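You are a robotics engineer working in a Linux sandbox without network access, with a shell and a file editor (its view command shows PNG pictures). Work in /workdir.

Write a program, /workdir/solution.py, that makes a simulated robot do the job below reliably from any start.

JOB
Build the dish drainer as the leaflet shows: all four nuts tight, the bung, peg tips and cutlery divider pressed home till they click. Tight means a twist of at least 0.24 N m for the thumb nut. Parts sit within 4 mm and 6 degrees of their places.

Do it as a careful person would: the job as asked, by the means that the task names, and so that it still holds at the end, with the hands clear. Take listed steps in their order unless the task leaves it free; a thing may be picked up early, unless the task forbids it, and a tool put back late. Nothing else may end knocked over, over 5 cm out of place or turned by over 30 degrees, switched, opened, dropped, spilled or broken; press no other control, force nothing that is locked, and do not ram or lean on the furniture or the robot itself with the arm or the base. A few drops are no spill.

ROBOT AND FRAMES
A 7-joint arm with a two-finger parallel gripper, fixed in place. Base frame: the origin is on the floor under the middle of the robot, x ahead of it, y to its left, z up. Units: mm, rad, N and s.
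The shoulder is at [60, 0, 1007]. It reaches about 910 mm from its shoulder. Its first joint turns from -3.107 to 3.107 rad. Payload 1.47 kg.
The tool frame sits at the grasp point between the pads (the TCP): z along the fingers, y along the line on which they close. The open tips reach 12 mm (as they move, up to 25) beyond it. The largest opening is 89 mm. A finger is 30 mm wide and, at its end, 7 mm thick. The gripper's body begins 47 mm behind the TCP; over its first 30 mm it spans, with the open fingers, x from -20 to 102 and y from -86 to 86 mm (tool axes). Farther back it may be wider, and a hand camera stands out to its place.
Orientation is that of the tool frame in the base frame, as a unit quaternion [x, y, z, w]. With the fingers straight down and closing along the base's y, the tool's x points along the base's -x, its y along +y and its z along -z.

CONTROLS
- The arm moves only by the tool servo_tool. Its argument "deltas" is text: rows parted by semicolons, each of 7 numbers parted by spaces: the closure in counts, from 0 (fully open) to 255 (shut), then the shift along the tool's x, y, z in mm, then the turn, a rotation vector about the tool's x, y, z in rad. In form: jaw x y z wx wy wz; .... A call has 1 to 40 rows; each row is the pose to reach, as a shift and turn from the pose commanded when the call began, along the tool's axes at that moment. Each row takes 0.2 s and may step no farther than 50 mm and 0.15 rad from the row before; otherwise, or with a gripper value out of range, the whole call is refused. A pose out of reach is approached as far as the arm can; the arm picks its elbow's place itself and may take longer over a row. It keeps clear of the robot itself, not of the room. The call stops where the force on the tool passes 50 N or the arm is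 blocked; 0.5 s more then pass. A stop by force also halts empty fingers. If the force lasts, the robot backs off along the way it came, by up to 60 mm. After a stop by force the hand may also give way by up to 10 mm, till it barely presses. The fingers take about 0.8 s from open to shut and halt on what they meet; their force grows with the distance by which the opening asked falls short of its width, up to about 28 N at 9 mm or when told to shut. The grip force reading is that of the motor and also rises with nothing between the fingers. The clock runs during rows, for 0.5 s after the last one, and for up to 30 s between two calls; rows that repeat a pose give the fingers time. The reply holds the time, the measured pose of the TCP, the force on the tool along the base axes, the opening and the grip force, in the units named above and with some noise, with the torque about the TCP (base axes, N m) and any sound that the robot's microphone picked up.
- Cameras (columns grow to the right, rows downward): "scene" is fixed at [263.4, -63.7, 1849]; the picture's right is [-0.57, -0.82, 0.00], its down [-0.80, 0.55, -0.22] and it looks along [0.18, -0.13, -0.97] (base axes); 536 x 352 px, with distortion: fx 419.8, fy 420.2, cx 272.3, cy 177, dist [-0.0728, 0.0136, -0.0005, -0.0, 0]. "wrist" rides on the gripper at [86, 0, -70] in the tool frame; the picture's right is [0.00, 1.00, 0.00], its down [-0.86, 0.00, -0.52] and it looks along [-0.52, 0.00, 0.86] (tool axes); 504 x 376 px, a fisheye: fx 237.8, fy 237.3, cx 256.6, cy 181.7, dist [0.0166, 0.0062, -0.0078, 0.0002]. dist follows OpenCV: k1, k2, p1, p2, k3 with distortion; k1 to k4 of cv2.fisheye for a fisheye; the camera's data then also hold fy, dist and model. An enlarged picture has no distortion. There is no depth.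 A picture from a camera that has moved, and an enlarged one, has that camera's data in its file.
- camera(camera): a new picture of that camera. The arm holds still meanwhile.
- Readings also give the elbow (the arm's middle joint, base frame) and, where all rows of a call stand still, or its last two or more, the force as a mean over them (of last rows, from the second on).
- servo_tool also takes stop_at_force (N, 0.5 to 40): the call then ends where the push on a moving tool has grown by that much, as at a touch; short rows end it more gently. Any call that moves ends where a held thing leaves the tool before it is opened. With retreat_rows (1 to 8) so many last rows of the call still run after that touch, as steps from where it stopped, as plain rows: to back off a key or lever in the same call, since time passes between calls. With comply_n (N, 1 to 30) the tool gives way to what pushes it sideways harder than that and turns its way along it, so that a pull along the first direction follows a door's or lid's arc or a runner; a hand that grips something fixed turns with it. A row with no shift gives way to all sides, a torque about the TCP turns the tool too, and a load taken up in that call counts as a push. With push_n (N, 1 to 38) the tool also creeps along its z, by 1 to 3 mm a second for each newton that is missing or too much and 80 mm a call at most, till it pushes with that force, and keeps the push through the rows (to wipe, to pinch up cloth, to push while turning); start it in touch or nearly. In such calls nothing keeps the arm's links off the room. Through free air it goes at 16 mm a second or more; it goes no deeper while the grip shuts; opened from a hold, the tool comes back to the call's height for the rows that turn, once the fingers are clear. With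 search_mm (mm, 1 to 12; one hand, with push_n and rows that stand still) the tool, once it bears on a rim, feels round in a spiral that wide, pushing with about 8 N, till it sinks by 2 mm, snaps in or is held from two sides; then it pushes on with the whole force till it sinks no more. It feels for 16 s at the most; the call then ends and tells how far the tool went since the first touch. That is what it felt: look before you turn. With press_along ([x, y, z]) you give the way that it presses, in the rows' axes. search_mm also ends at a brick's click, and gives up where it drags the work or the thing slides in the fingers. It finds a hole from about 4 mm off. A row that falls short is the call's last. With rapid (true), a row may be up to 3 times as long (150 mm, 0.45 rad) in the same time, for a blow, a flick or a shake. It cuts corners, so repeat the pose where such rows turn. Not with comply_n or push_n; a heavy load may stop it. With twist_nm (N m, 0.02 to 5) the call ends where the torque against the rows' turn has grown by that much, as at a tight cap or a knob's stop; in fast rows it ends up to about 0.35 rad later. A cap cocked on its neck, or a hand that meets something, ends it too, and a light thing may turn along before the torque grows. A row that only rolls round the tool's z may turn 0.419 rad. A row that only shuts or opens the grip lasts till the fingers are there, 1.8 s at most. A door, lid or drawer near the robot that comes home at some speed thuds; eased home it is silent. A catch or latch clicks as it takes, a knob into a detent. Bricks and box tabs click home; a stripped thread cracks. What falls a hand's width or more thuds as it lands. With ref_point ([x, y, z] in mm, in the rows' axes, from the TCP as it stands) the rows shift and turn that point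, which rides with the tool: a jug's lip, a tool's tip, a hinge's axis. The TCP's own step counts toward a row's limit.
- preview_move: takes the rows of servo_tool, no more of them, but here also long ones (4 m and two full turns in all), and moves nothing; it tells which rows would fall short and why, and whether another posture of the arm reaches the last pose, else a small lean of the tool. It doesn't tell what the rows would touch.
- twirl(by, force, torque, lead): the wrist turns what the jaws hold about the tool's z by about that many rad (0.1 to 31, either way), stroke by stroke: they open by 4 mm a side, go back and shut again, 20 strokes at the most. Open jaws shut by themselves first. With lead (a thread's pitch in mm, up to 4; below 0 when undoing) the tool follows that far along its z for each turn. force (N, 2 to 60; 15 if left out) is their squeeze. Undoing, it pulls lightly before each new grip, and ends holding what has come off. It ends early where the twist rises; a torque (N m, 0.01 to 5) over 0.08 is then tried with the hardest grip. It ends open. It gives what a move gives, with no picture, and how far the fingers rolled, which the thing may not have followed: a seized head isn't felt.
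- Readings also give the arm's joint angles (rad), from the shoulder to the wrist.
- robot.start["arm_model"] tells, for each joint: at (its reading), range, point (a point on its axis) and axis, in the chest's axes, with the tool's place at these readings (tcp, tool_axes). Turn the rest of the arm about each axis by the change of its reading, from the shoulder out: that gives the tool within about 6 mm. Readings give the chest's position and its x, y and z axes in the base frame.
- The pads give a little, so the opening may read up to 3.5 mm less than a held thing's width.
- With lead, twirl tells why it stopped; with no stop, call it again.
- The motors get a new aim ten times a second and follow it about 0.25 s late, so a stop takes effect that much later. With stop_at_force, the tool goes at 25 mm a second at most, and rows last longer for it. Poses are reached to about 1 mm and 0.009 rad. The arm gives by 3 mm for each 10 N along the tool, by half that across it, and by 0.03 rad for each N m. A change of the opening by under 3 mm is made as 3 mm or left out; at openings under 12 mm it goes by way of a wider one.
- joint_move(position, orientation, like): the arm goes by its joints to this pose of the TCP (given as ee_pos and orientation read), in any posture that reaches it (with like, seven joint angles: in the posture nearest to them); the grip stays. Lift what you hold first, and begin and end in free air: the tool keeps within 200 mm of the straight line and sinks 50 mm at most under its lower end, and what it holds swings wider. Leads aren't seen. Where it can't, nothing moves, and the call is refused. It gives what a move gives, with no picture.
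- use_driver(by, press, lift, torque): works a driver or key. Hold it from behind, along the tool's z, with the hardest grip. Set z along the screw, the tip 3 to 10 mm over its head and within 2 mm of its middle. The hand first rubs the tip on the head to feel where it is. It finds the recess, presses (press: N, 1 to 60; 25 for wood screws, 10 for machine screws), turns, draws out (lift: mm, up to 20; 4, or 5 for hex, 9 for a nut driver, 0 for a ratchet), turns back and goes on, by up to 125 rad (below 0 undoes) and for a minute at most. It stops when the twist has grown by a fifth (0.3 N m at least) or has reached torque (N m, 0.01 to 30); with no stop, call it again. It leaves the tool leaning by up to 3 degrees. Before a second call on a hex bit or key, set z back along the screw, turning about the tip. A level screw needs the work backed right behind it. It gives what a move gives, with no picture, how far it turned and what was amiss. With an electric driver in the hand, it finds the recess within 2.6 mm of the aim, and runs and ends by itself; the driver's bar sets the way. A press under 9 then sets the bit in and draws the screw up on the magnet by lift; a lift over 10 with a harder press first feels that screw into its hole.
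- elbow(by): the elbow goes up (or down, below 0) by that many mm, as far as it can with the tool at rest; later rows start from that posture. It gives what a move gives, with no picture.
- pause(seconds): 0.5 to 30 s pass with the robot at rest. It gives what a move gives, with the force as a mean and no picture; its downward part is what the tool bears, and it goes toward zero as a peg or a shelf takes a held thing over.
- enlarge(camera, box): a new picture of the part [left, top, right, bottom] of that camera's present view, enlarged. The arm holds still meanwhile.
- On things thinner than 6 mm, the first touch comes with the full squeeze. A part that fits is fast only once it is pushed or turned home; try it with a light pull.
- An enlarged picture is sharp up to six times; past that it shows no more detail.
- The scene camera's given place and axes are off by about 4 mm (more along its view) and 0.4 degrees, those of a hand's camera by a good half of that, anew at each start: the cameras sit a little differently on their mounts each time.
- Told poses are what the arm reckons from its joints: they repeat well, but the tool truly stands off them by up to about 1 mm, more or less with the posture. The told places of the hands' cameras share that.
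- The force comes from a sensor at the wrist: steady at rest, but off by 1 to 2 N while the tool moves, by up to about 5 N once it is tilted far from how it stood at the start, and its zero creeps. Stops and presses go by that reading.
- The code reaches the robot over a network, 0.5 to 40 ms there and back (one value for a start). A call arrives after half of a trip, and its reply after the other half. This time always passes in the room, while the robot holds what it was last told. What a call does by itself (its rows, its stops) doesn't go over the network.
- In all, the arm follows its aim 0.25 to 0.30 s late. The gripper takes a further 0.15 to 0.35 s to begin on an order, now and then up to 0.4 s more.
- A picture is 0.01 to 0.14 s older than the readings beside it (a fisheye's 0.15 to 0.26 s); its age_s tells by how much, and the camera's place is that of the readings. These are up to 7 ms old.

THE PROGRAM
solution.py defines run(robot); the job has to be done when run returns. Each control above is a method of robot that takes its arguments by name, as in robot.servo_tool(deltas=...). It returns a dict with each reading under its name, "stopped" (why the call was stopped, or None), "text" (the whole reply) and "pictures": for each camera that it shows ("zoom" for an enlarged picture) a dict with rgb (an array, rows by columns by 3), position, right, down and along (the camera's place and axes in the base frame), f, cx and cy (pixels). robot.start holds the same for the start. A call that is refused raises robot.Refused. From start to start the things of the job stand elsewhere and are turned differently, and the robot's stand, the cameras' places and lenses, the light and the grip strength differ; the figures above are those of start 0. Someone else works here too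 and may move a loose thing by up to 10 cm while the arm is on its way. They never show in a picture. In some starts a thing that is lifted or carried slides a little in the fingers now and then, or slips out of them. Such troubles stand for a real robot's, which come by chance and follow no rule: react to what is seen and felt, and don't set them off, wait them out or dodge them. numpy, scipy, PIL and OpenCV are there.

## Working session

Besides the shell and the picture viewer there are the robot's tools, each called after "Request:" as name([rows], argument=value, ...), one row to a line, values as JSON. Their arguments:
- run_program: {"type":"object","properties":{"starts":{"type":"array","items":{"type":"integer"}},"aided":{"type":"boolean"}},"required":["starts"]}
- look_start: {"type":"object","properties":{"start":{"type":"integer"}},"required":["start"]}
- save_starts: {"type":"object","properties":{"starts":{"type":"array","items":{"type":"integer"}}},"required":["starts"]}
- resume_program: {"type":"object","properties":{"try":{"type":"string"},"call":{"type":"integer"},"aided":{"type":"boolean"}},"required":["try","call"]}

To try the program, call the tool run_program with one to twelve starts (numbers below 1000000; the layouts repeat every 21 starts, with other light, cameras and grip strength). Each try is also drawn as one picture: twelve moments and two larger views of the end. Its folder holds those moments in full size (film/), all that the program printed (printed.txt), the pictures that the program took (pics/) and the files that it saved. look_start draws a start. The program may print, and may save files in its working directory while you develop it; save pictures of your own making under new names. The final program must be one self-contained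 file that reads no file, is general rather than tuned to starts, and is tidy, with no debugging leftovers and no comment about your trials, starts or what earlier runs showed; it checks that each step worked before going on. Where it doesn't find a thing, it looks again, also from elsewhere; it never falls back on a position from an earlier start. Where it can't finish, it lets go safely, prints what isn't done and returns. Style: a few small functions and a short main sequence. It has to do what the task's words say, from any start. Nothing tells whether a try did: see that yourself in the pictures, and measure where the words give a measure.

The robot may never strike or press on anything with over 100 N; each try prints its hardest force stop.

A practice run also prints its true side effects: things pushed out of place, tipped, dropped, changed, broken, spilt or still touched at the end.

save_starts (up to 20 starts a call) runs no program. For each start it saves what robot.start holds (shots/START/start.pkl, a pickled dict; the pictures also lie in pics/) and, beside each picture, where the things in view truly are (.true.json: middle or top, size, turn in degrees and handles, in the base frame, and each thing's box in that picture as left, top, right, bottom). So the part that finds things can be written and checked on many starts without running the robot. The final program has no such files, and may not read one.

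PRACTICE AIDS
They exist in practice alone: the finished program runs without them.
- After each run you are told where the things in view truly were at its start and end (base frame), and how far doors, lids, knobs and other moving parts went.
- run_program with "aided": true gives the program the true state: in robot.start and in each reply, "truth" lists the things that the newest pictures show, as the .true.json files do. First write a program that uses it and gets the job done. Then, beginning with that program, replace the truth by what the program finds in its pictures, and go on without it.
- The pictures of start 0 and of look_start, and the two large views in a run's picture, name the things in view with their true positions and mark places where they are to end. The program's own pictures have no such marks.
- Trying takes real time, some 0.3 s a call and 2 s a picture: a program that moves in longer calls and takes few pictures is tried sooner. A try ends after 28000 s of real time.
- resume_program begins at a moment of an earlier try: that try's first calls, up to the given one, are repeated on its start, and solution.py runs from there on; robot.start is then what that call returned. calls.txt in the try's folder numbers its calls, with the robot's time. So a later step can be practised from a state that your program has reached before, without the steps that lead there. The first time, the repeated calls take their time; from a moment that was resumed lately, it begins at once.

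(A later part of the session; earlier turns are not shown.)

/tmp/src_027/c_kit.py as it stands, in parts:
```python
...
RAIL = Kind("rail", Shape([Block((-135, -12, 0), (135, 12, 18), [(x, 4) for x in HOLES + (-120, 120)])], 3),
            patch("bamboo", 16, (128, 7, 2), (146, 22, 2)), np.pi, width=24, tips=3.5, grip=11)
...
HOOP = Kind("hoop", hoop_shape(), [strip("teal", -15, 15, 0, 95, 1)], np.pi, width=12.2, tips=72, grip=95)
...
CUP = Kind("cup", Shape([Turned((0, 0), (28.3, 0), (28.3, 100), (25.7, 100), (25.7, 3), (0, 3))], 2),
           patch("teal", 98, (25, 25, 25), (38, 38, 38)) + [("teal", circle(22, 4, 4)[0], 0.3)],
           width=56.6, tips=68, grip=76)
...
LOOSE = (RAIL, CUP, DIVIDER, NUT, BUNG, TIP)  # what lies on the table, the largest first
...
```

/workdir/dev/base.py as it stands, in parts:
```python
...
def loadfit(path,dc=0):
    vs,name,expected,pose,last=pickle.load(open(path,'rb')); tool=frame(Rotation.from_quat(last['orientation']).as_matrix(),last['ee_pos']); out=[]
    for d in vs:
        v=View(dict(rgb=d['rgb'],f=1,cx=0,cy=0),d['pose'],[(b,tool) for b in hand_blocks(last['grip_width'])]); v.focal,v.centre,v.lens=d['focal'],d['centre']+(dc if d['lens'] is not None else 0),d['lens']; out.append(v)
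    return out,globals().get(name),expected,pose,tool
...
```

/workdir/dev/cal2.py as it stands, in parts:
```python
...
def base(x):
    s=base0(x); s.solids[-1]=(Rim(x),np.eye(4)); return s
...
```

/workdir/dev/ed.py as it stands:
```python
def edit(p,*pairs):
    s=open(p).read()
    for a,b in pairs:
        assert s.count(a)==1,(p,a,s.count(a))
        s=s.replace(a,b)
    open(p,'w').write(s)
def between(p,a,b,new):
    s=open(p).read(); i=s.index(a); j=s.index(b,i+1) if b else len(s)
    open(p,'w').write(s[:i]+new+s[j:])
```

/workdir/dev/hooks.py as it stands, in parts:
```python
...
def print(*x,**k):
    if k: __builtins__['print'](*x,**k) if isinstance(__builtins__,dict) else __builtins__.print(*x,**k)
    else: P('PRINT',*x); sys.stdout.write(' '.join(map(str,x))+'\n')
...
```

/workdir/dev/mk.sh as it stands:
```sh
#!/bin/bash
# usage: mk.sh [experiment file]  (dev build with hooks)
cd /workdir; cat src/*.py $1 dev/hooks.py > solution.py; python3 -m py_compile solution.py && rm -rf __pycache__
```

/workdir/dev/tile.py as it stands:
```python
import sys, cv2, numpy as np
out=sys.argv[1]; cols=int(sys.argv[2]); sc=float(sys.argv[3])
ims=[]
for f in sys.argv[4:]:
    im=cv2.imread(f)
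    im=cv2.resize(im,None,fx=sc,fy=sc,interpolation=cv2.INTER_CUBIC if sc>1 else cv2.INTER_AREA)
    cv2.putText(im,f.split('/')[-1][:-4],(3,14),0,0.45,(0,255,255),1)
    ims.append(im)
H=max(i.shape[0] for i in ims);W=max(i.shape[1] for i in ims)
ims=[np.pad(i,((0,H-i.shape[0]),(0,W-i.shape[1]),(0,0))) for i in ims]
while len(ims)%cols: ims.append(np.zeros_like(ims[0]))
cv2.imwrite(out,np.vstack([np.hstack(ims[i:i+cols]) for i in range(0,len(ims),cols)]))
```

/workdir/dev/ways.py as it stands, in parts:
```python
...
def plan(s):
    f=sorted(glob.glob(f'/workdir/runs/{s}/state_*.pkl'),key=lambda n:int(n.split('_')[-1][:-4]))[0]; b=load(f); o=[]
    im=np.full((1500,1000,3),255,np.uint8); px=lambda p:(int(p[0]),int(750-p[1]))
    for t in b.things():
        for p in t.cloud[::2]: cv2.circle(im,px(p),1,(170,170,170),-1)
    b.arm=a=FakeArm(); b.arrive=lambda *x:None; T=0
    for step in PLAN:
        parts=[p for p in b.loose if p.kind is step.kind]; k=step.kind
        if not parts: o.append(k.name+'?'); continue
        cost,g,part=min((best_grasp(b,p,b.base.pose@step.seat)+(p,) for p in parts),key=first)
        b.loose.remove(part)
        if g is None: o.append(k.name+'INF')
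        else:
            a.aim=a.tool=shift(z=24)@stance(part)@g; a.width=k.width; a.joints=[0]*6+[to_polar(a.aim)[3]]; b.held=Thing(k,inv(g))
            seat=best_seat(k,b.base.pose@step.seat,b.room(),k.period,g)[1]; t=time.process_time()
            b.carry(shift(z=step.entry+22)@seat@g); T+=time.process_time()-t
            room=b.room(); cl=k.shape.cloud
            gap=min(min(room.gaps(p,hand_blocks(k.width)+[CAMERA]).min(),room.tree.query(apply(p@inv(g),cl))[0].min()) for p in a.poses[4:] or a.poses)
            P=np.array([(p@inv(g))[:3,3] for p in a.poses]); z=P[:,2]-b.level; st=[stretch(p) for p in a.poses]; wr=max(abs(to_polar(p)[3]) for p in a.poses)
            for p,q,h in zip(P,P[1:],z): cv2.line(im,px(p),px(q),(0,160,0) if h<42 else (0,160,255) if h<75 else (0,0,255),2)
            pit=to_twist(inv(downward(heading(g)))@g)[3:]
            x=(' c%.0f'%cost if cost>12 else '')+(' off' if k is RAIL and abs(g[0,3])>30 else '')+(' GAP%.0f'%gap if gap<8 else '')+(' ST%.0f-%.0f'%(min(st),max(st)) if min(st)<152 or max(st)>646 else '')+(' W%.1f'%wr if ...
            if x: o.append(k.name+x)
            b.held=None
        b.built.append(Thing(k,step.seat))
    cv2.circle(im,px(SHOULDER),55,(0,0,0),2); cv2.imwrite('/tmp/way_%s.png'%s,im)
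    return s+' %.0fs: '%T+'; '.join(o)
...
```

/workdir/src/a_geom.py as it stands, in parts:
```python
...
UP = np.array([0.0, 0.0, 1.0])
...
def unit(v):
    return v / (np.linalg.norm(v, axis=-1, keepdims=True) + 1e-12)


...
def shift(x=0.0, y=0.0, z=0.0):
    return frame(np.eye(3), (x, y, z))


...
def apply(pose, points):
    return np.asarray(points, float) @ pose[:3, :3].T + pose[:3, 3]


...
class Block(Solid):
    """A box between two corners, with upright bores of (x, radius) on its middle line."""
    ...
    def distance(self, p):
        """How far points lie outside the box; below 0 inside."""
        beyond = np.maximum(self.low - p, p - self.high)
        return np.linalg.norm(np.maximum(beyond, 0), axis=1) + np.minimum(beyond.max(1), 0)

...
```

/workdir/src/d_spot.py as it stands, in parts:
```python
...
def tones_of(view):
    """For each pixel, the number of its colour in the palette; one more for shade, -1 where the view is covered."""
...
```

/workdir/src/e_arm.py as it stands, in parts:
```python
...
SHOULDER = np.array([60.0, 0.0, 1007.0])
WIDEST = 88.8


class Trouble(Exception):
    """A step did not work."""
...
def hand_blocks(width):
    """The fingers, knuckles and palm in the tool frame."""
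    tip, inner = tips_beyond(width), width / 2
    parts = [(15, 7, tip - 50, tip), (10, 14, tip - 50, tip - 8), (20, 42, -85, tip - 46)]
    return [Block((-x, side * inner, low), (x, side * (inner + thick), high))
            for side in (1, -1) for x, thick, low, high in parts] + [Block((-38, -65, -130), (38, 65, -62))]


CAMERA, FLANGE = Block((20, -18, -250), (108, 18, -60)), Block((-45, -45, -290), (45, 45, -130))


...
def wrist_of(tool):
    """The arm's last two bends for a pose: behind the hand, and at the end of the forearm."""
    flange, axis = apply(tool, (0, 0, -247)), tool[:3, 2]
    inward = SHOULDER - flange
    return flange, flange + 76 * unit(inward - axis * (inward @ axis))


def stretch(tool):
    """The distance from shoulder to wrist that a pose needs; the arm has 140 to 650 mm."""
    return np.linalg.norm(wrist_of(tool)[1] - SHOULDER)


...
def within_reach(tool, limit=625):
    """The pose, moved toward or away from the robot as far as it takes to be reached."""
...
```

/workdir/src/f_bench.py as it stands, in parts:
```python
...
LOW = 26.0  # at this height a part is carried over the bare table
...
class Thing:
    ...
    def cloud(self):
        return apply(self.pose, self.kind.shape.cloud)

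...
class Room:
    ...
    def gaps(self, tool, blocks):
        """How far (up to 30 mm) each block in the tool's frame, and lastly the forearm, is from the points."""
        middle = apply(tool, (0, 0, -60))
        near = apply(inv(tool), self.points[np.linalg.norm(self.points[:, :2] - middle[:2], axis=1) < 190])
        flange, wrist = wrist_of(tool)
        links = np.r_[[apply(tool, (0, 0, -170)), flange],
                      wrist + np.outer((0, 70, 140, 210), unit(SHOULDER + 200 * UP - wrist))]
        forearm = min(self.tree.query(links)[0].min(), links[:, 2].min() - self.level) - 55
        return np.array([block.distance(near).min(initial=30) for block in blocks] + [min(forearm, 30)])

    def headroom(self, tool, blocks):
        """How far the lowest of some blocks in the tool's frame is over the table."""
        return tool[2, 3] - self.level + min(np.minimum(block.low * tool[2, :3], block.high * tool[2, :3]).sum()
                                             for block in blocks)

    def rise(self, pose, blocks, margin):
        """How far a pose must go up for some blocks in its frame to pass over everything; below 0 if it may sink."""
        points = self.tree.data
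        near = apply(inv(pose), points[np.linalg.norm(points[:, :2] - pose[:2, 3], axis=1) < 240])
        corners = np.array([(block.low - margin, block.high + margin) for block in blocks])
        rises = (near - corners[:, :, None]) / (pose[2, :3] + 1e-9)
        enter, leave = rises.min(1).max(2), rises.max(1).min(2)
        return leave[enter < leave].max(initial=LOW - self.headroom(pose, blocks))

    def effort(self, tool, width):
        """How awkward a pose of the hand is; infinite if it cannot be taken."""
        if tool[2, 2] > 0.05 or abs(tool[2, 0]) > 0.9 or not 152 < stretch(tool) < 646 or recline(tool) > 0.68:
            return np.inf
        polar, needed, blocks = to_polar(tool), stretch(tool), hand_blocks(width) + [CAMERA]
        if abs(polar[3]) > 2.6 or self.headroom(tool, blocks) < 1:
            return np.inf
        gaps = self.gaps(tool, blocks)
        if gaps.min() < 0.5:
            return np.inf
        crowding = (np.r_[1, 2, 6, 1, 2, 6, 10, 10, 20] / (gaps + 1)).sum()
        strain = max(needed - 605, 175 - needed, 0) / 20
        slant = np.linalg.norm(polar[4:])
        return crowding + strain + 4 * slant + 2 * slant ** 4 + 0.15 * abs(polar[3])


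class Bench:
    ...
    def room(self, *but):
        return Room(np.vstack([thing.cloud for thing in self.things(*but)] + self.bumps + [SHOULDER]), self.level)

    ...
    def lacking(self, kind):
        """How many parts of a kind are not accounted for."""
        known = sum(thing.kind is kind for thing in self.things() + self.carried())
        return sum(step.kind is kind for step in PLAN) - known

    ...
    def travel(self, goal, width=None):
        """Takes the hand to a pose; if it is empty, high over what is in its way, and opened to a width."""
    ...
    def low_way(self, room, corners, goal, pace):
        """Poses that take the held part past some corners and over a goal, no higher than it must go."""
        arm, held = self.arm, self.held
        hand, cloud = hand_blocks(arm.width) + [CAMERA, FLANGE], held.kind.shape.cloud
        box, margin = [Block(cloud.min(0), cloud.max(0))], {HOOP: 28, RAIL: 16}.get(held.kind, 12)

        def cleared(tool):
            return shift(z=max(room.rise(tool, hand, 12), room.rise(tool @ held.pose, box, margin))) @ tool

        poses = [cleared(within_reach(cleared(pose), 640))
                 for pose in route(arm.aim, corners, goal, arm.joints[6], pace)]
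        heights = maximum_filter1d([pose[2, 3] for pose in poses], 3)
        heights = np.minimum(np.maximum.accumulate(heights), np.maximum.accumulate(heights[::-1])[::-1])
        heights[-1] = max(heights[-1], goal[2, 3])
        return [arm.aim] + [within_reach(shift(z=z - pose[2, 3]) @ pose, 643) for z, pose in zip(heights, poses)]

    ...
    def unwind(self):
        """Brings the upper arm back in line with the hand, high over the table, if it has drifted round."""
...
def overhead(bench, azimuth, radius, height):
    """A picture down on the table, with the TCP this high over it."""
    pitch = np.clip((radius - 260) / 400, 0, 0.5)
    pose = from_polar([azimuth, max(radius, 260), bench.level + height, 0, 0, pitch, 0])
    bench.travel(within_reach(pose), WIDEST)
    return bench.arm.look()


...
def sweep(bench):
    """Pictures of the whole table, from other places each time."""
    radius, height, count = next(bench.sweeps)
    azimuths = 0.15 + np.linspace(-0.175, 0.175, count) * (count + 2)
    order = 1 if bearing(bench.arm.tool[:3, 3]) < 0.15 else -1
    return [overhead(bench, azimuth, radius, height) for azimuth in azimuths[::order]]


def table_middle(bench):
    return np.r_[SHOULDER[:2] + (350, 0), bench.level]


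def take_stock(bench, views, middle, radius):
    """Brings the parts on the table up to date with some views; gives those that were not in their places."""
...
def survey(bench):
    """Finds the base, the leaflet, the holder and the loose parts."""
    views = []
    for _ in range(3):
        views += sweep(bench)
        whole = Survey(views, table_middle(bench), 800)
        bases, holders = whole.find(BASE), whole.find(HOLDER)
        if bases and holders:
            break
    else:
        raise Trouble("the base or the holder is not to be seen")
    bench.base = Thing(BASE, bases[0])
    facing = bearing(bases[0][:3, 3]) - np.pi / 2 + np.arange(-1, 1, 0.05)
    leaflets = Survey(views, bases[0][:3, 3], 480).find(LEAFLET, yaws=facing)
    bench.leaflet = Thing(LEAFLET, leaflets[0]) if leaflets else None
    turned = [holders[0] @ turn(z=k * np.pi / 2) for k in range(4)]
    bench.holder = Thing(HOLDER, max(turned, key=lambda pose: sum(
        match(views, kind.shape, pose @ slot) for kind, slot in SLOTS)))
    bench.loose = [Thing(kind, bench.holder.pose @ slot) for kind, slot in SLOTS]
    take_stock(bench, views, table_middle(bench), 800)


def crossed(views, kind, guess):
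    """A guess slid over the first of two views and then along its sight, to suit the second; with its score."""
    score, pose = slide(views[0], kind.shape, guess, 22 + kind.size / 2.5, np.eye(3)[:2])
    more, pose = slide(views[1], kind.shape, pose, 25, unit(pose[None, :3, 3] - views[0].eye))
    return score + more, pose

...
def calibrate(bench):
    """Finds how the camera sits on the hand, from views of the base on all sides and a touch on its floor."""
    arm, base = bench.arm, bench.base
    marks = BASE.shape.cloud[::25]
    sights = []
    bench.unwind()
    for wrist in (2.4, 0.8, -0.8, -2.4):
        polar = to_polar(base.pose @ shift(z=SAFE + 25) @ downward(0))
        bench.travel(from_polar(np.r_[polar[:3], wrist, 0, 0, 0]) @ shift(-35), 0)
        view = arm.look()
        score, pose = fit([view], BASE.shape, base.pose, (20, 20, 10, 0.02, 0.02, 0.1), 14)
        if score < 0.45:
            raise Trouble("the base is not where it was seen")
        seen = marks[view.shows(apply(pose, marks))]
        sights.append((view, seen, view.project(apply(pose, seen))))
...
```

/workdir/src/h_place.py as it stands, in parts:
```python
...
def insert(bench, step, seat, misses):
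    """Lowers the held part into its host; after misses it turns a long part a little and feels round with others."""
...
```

View /tmp/a.png

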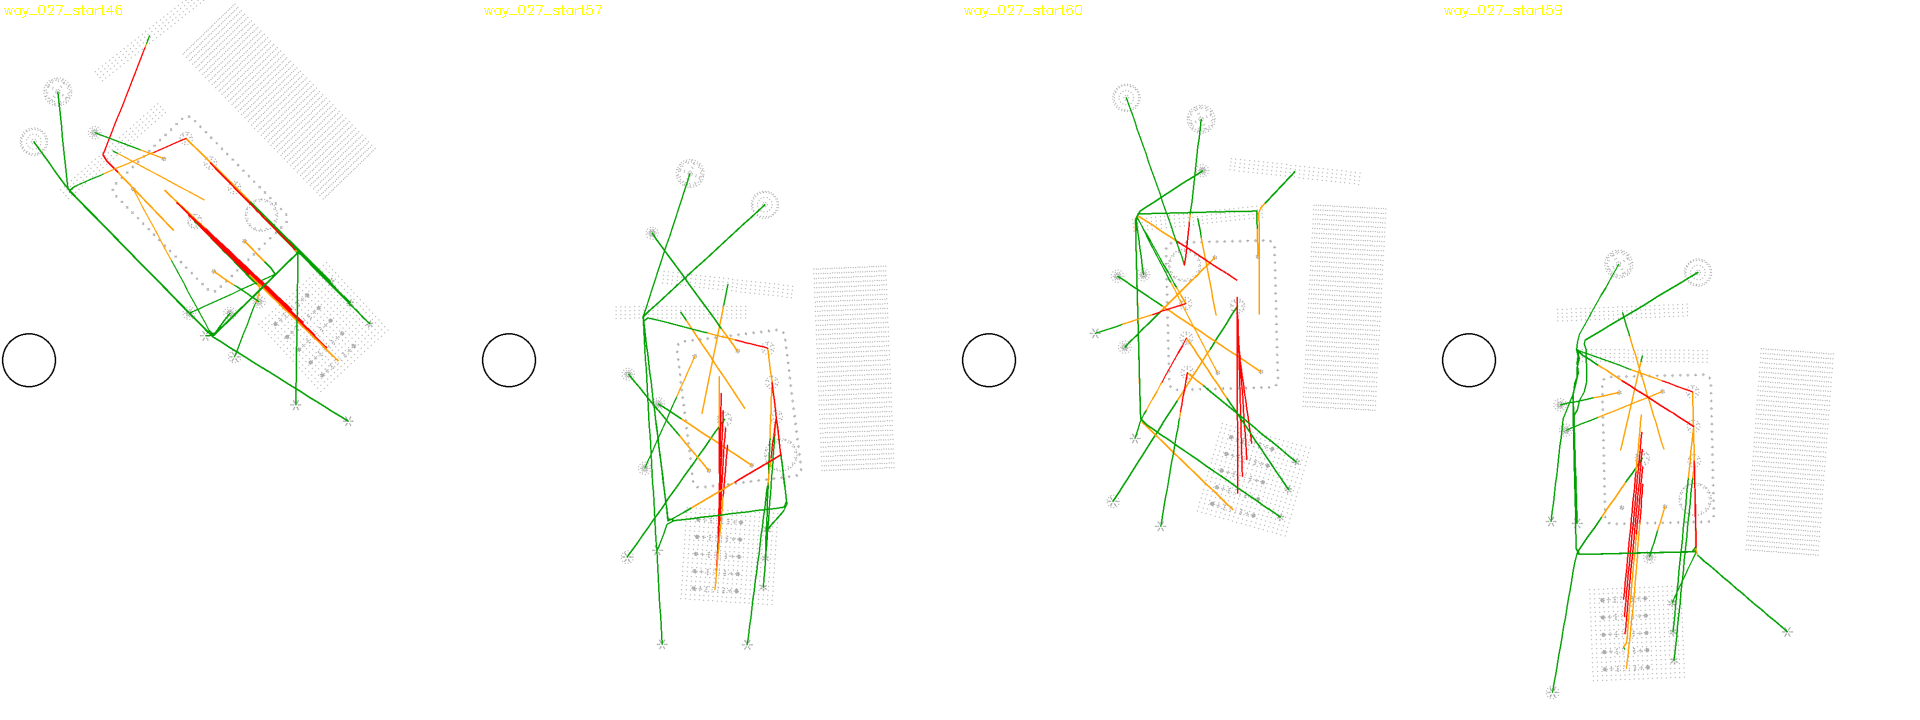

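```bash
cd /workdir/dev; sed -i 's/            pit=to_twist(inv(downward(heading(g)))@g)\[3:\]/            if gap<4: print(k.name,[(i,p[:3,3].round().tolist(),to_polar(p)[[1,3,5]].round(1).tolist(),int(room.gaps(p,hand_blocks(k.width)+[CAMERA]).argmin()),int(room.gaps(p,hand_blocks(k.width)+[CAMERA]).min())) for i,p in enumerate(a.poses) if room.gaps(p,hand_blocks(k.width)+[CAMERA]).min()<4][:5])/' ways.py; time timeout 570 python3 ways.py 027_start59 027_start42 027_start48 027_start50 027_start52 027_start54 027_start55 027_start56 027_start62 022_start1 022_start2 022_start3
```

```text
027_start59 41s: nut?; tip c16 GAP-2
027_start42 44s: rail off
027_start48 47s: rail Z109
027_start50 46s: 
027_start52 44s: bungINF
027_start54 45s: tip c13
027_start55 47s: 
027_start56 47s: 
027_start62 36s: nut?; nut?; tip?; cup?
022_start1 47s: 
022_start2 46s: 
022_start3 46s: 
real	7m4.453s
user	13m45.860s
sys	0m1.325s
```

```bash
cd /workdir/dev; grep -n 'gap<4' ways.py | cut -c1-80; cat > /tmp/w1.py <<'E'
import sys; sys.argv=['x']; __name__='x'
exec(open('/workdir/dev/ways.py').read())
print(plan('027_start59'))
E
timeout 300 python3 /tmp/w1.py; cd ..; grep -E 'chose bung|stock' runs/027_start52/out.txt | head -8 | cut -c1-150
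```

```text
26:            if gap<4: print(k.name,[(i,p[:3,3].round().tolist(),to_polar(p)[[
tip [(10, [582.0, -447.0, 796.0], [687.7, -0.1, 0.9], 8, -1), (11, [569.0, -436.0, 796.0], [670.2, -0.2, 0.9], 8, -1), (12, [555.0, -425.0, 796.0], [652.6, -0.2, 0.9], 8, 0)]
027_start59 47s: nut?; tip c16 GAP-2
[12 16]    stock gone [] lack [] [1, 2, 3, 4] 6.7s
[34 66]    stock gone [('tip', [329.0, -715.0])] lack ['tip'] [9, 10] 0.8s
[40 74]    stock gone [] lack ['bung', 'tip'] [11, 12] 0.7s
[99 220]    stock gone [('rail', [476.0, 109.0]), ('cup', [421.0, 203.0]), ('divider', [307.0, 183.0]), ('nut', [261.0, -214.0]), ('tip', [249.0, -306
[99 220]    chose bung [ 397. -665.  739.] polar [746.17   0.47  -0.     0.15] at [ 0. -1. 37.] 0.4s
[102 231]    stock gone [] lack ['cup', 'divider', 'nut', 'tip'] [289] 0.3s
[102 231]    chose bung [ 397. -665.  739.] polar [745.96   0.47   0.     0.15] at [ 0. -1. 37.] 0.4s
[131 265]    stock gone [('rail', [512.0, 104.0])] lack ['divider', 'nut', 'tip'] [297] 0.7s
```

```bash
cd /workdir; grep -E 'stock' runs/027_start52/out.txt | sed -n 4p | cut -c1-400;  grep -E 'stock' runs/027_start62/out.txt | head -3 | cut -c1-200; cd runs/027_start52/fits; python3 ../../../dev/tile.py /tmp/a.png 4 0.9 003.jpg 004.jpg 009.jpg 010.jpg 283.jpg 284.jpg 285.jpg 286.jpg 287.jpg 288.jpg 289.jpg 297.jpg
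```

```text
[99 220]    stock gone [('rail', [476.0, 109.0]), ('cup', [421.0, 203.0]), ('divider', [307.0, 183.0]), ('nut', [261.0, -214.0]), ('tip', [249.0, -306.0])] lack ['cup', 'divider', 'nut', 'tip'] [283, 284, 285, 286, 287, 288] 7.5s
[35 44]    stock gone [] lack ['cup', 'nut', 'tip'] [1, 2, 3, 4, 5, 6] 8.0s
[60 100]    stock gone [('bung', [176.0, -404.0])] lack ['cup', 'nut', 'bung'] [11] 0.5s
[68 108]    stock gone [] lack ['cup', 'nut'] [12, 13] 2.9s
```

View /tmp/a.png

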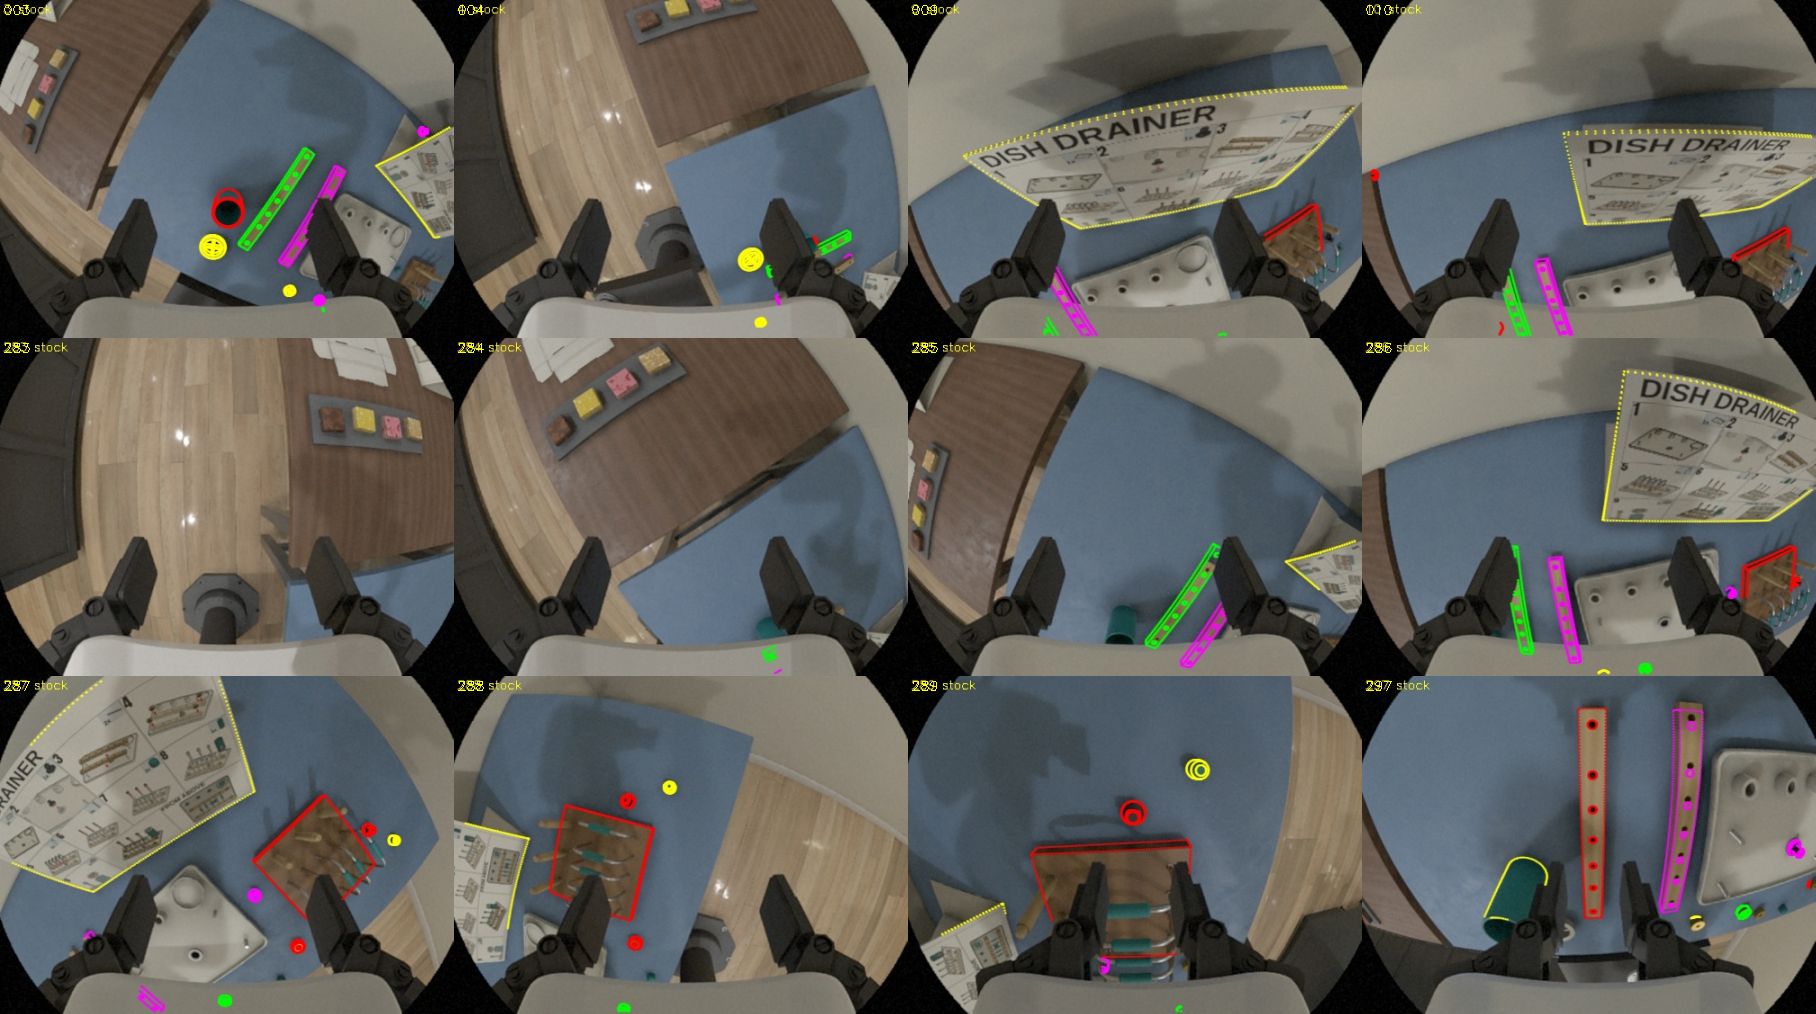

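```bash
cd /workdir; python3 - <<'E'
import sys; sys.path.insert(0,'dev')
from ed import edit, between
edit('src/e_arm.py',
('''    return [Block((-x, side * inner, low), (x, side * (inner + thick), high))
            for side in (1, -1) for x, thick, low, high in parts] + [Block((-38, -65, -130), (38, 65, -62))]


CAMERA, FLANGE = Block((20, -18, -250), (108, 18, -60)), Block((-45, -45, -290), (45, 45, -130))
''','''    return [Block((-x, side * inner, low), (x, side * (inner + thick), high))
            for side in (1, -1) for x, thick, low, high in parts] + PALM
'''),
('''WIDEST = 88.8
''','''WIDEST = 88.8
PALM = [Block((-38, -65, -130), (38, 65, -62)), Block((0, -45, -62), (38, 45, -50))]
CAMERA = Block((20, -18, -250), (108, 18, -60))
'''),
('''def stretch(tool):''','''def forearm(tool):
    """Points on the middle line of the wrist and the forearm, which are about 55 mm thick round it."""
    flange, wrist = wrist_of(tool)
    return np.r_[[apply(tool, (0, 0, -170)), flange],
                 wrist + np.outer((0, 70, 140, 210), unit(SHOULDER + 200 * UP - wrist))]


def stretch(tool):'''))
edit('src/f_bench.py',
('''        flange, wrist = wrist_of(tool)
        links = np.r_[[apply(tool, (0, 0, -170)), flange],
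                      wrist + np.outer((0, 70, 140, 210), unit(SHOULDER + 200 * UP - wrist))]
        forearm = min(self.tree.query(links)[0].min(), links[:, 2].min() - self.level) - 55
        return np.array([block.distance(near).min(initial=30) for block in blocks] + [min(forearm, 30)])
''','''        links = forearm(tool)
        behind = min(self.tree.query(links)[0].min(), links[:, 2].min() - self.level) - 55
        return np.array([block.distance(near).min(initial=30) for block in blocks] + [min(behind, 30)])
'''),
('''        return leave[enter < leave].max(initial=LOW - self.headroom(pose, blocks))
''','''        return leave[enter < leave].max(initial=LOW - self.headroom(pose, blocks))

    def forearm_rise(self, tool):
        """How far a pose must go up for the forearm to pass over everything."""
        offsets = self.tree.data[self.tree.data[:, 2] > self.level + 50, None] - forearm(tool)
        return offsets[np.linalg.norm(offsets[..., :2], axis=2) < 65, 2].max(initial=-np.inf) + 65
'''),
('''np.r_[1, 2, 6, 1, 2, 6, 10, 10, 20]''','''np.r_[1, 2, 6, 1, 2, 6, 10, 3, 10, 20]'''),
(''' + self.bumps + [SHOULDER]), self.level)''',''' + self.bumps + [np.zeros(3)]), self.level)'''),
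('''        hand, cloud = hand_blocks(arm.width) + [CAMERA, FLANGE], held.kind.shape.cloud
        box, margin = [Block(cloud.min(0), cloud.max(0))], {HOOP: 28, RAIL: 16}.get(held.kind, 12)

        def cleared(tool):
            return shift(z=max(room.rise(tool, hand, 12), room.rise(tool @ held.pose, box, margin))) @ tool
''','''        hand, cloud = hand_blocks(arm.width) + [CAMERA], held.kind.shape.cloud
        box, margin = [Block(cloud.min(0), cloud.max(0))], {HOOP: 28, RAIL: 16}.get(held.kind, 12)
        unseen = CUP.top * self.lacking(CUP)

        def cleared(tool):
            rises = room.rise(tool, hand, 12), room.rise(tool @ held.pose, box, margin), room.forearm_rise(tool)
            return shift(z=max(rises) + unseen) @ tool
'''),
('''    bench.travel(within_reach(pose), WIDEST)''','''    bench.unwind()
    bench.travel(within_reach(pose), WIDEST)'''),
('''    take_stock(bench, views, table_middle(bench), 800)


def crossed''','''    take_stock(bench, views, table_middle(bench), 800)
    for _ in range(2):
        if any(bench.lacking(kind) for kind in LOOSE):
            views += sweep(bench)
            take_stock(bench, views, table_middle(bench), 800)


def crossed'''))
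E
dev/mk.sh; awk 'length>120' src/*.py; cat > /tmp/t1.py <<'E'
exec(open('/workdir/dev/base.py').read())
vs,kind,e,p,tool=loadfit('/workdir/runs/027_start50/fits/130.pkl'); v=vs[0]
t=tones_of(v); im=v.rgb[:,:,::-1].copy(); im[t<0]=im[t<0]//2+np.uint8([0,0,100]); cv2.imwrite('/tmp/a.png',cv2.resize(im,None,fx=1.5,fy=1.5))
E
python3 /tmp/t1.py; cd dev; timeout 300 python3 ways.py 027_start59 027_start54
```

```text
027_start59 62s: nut?; tip c16
027_start54 63s: tip c13
```

View /tmp/a.png

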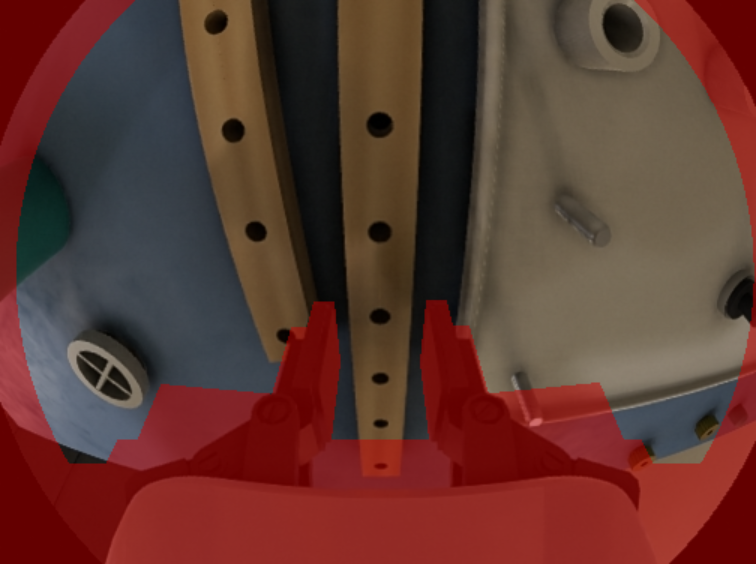

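```bash
cd /workdir; sed -i 's/Block((0, -45, -62), (38, 45, -50))/Block((0, -42, -62), (38, 42, -49))/' src/e_arm.py; dev/mk.sh
```

```text
(no output)
```

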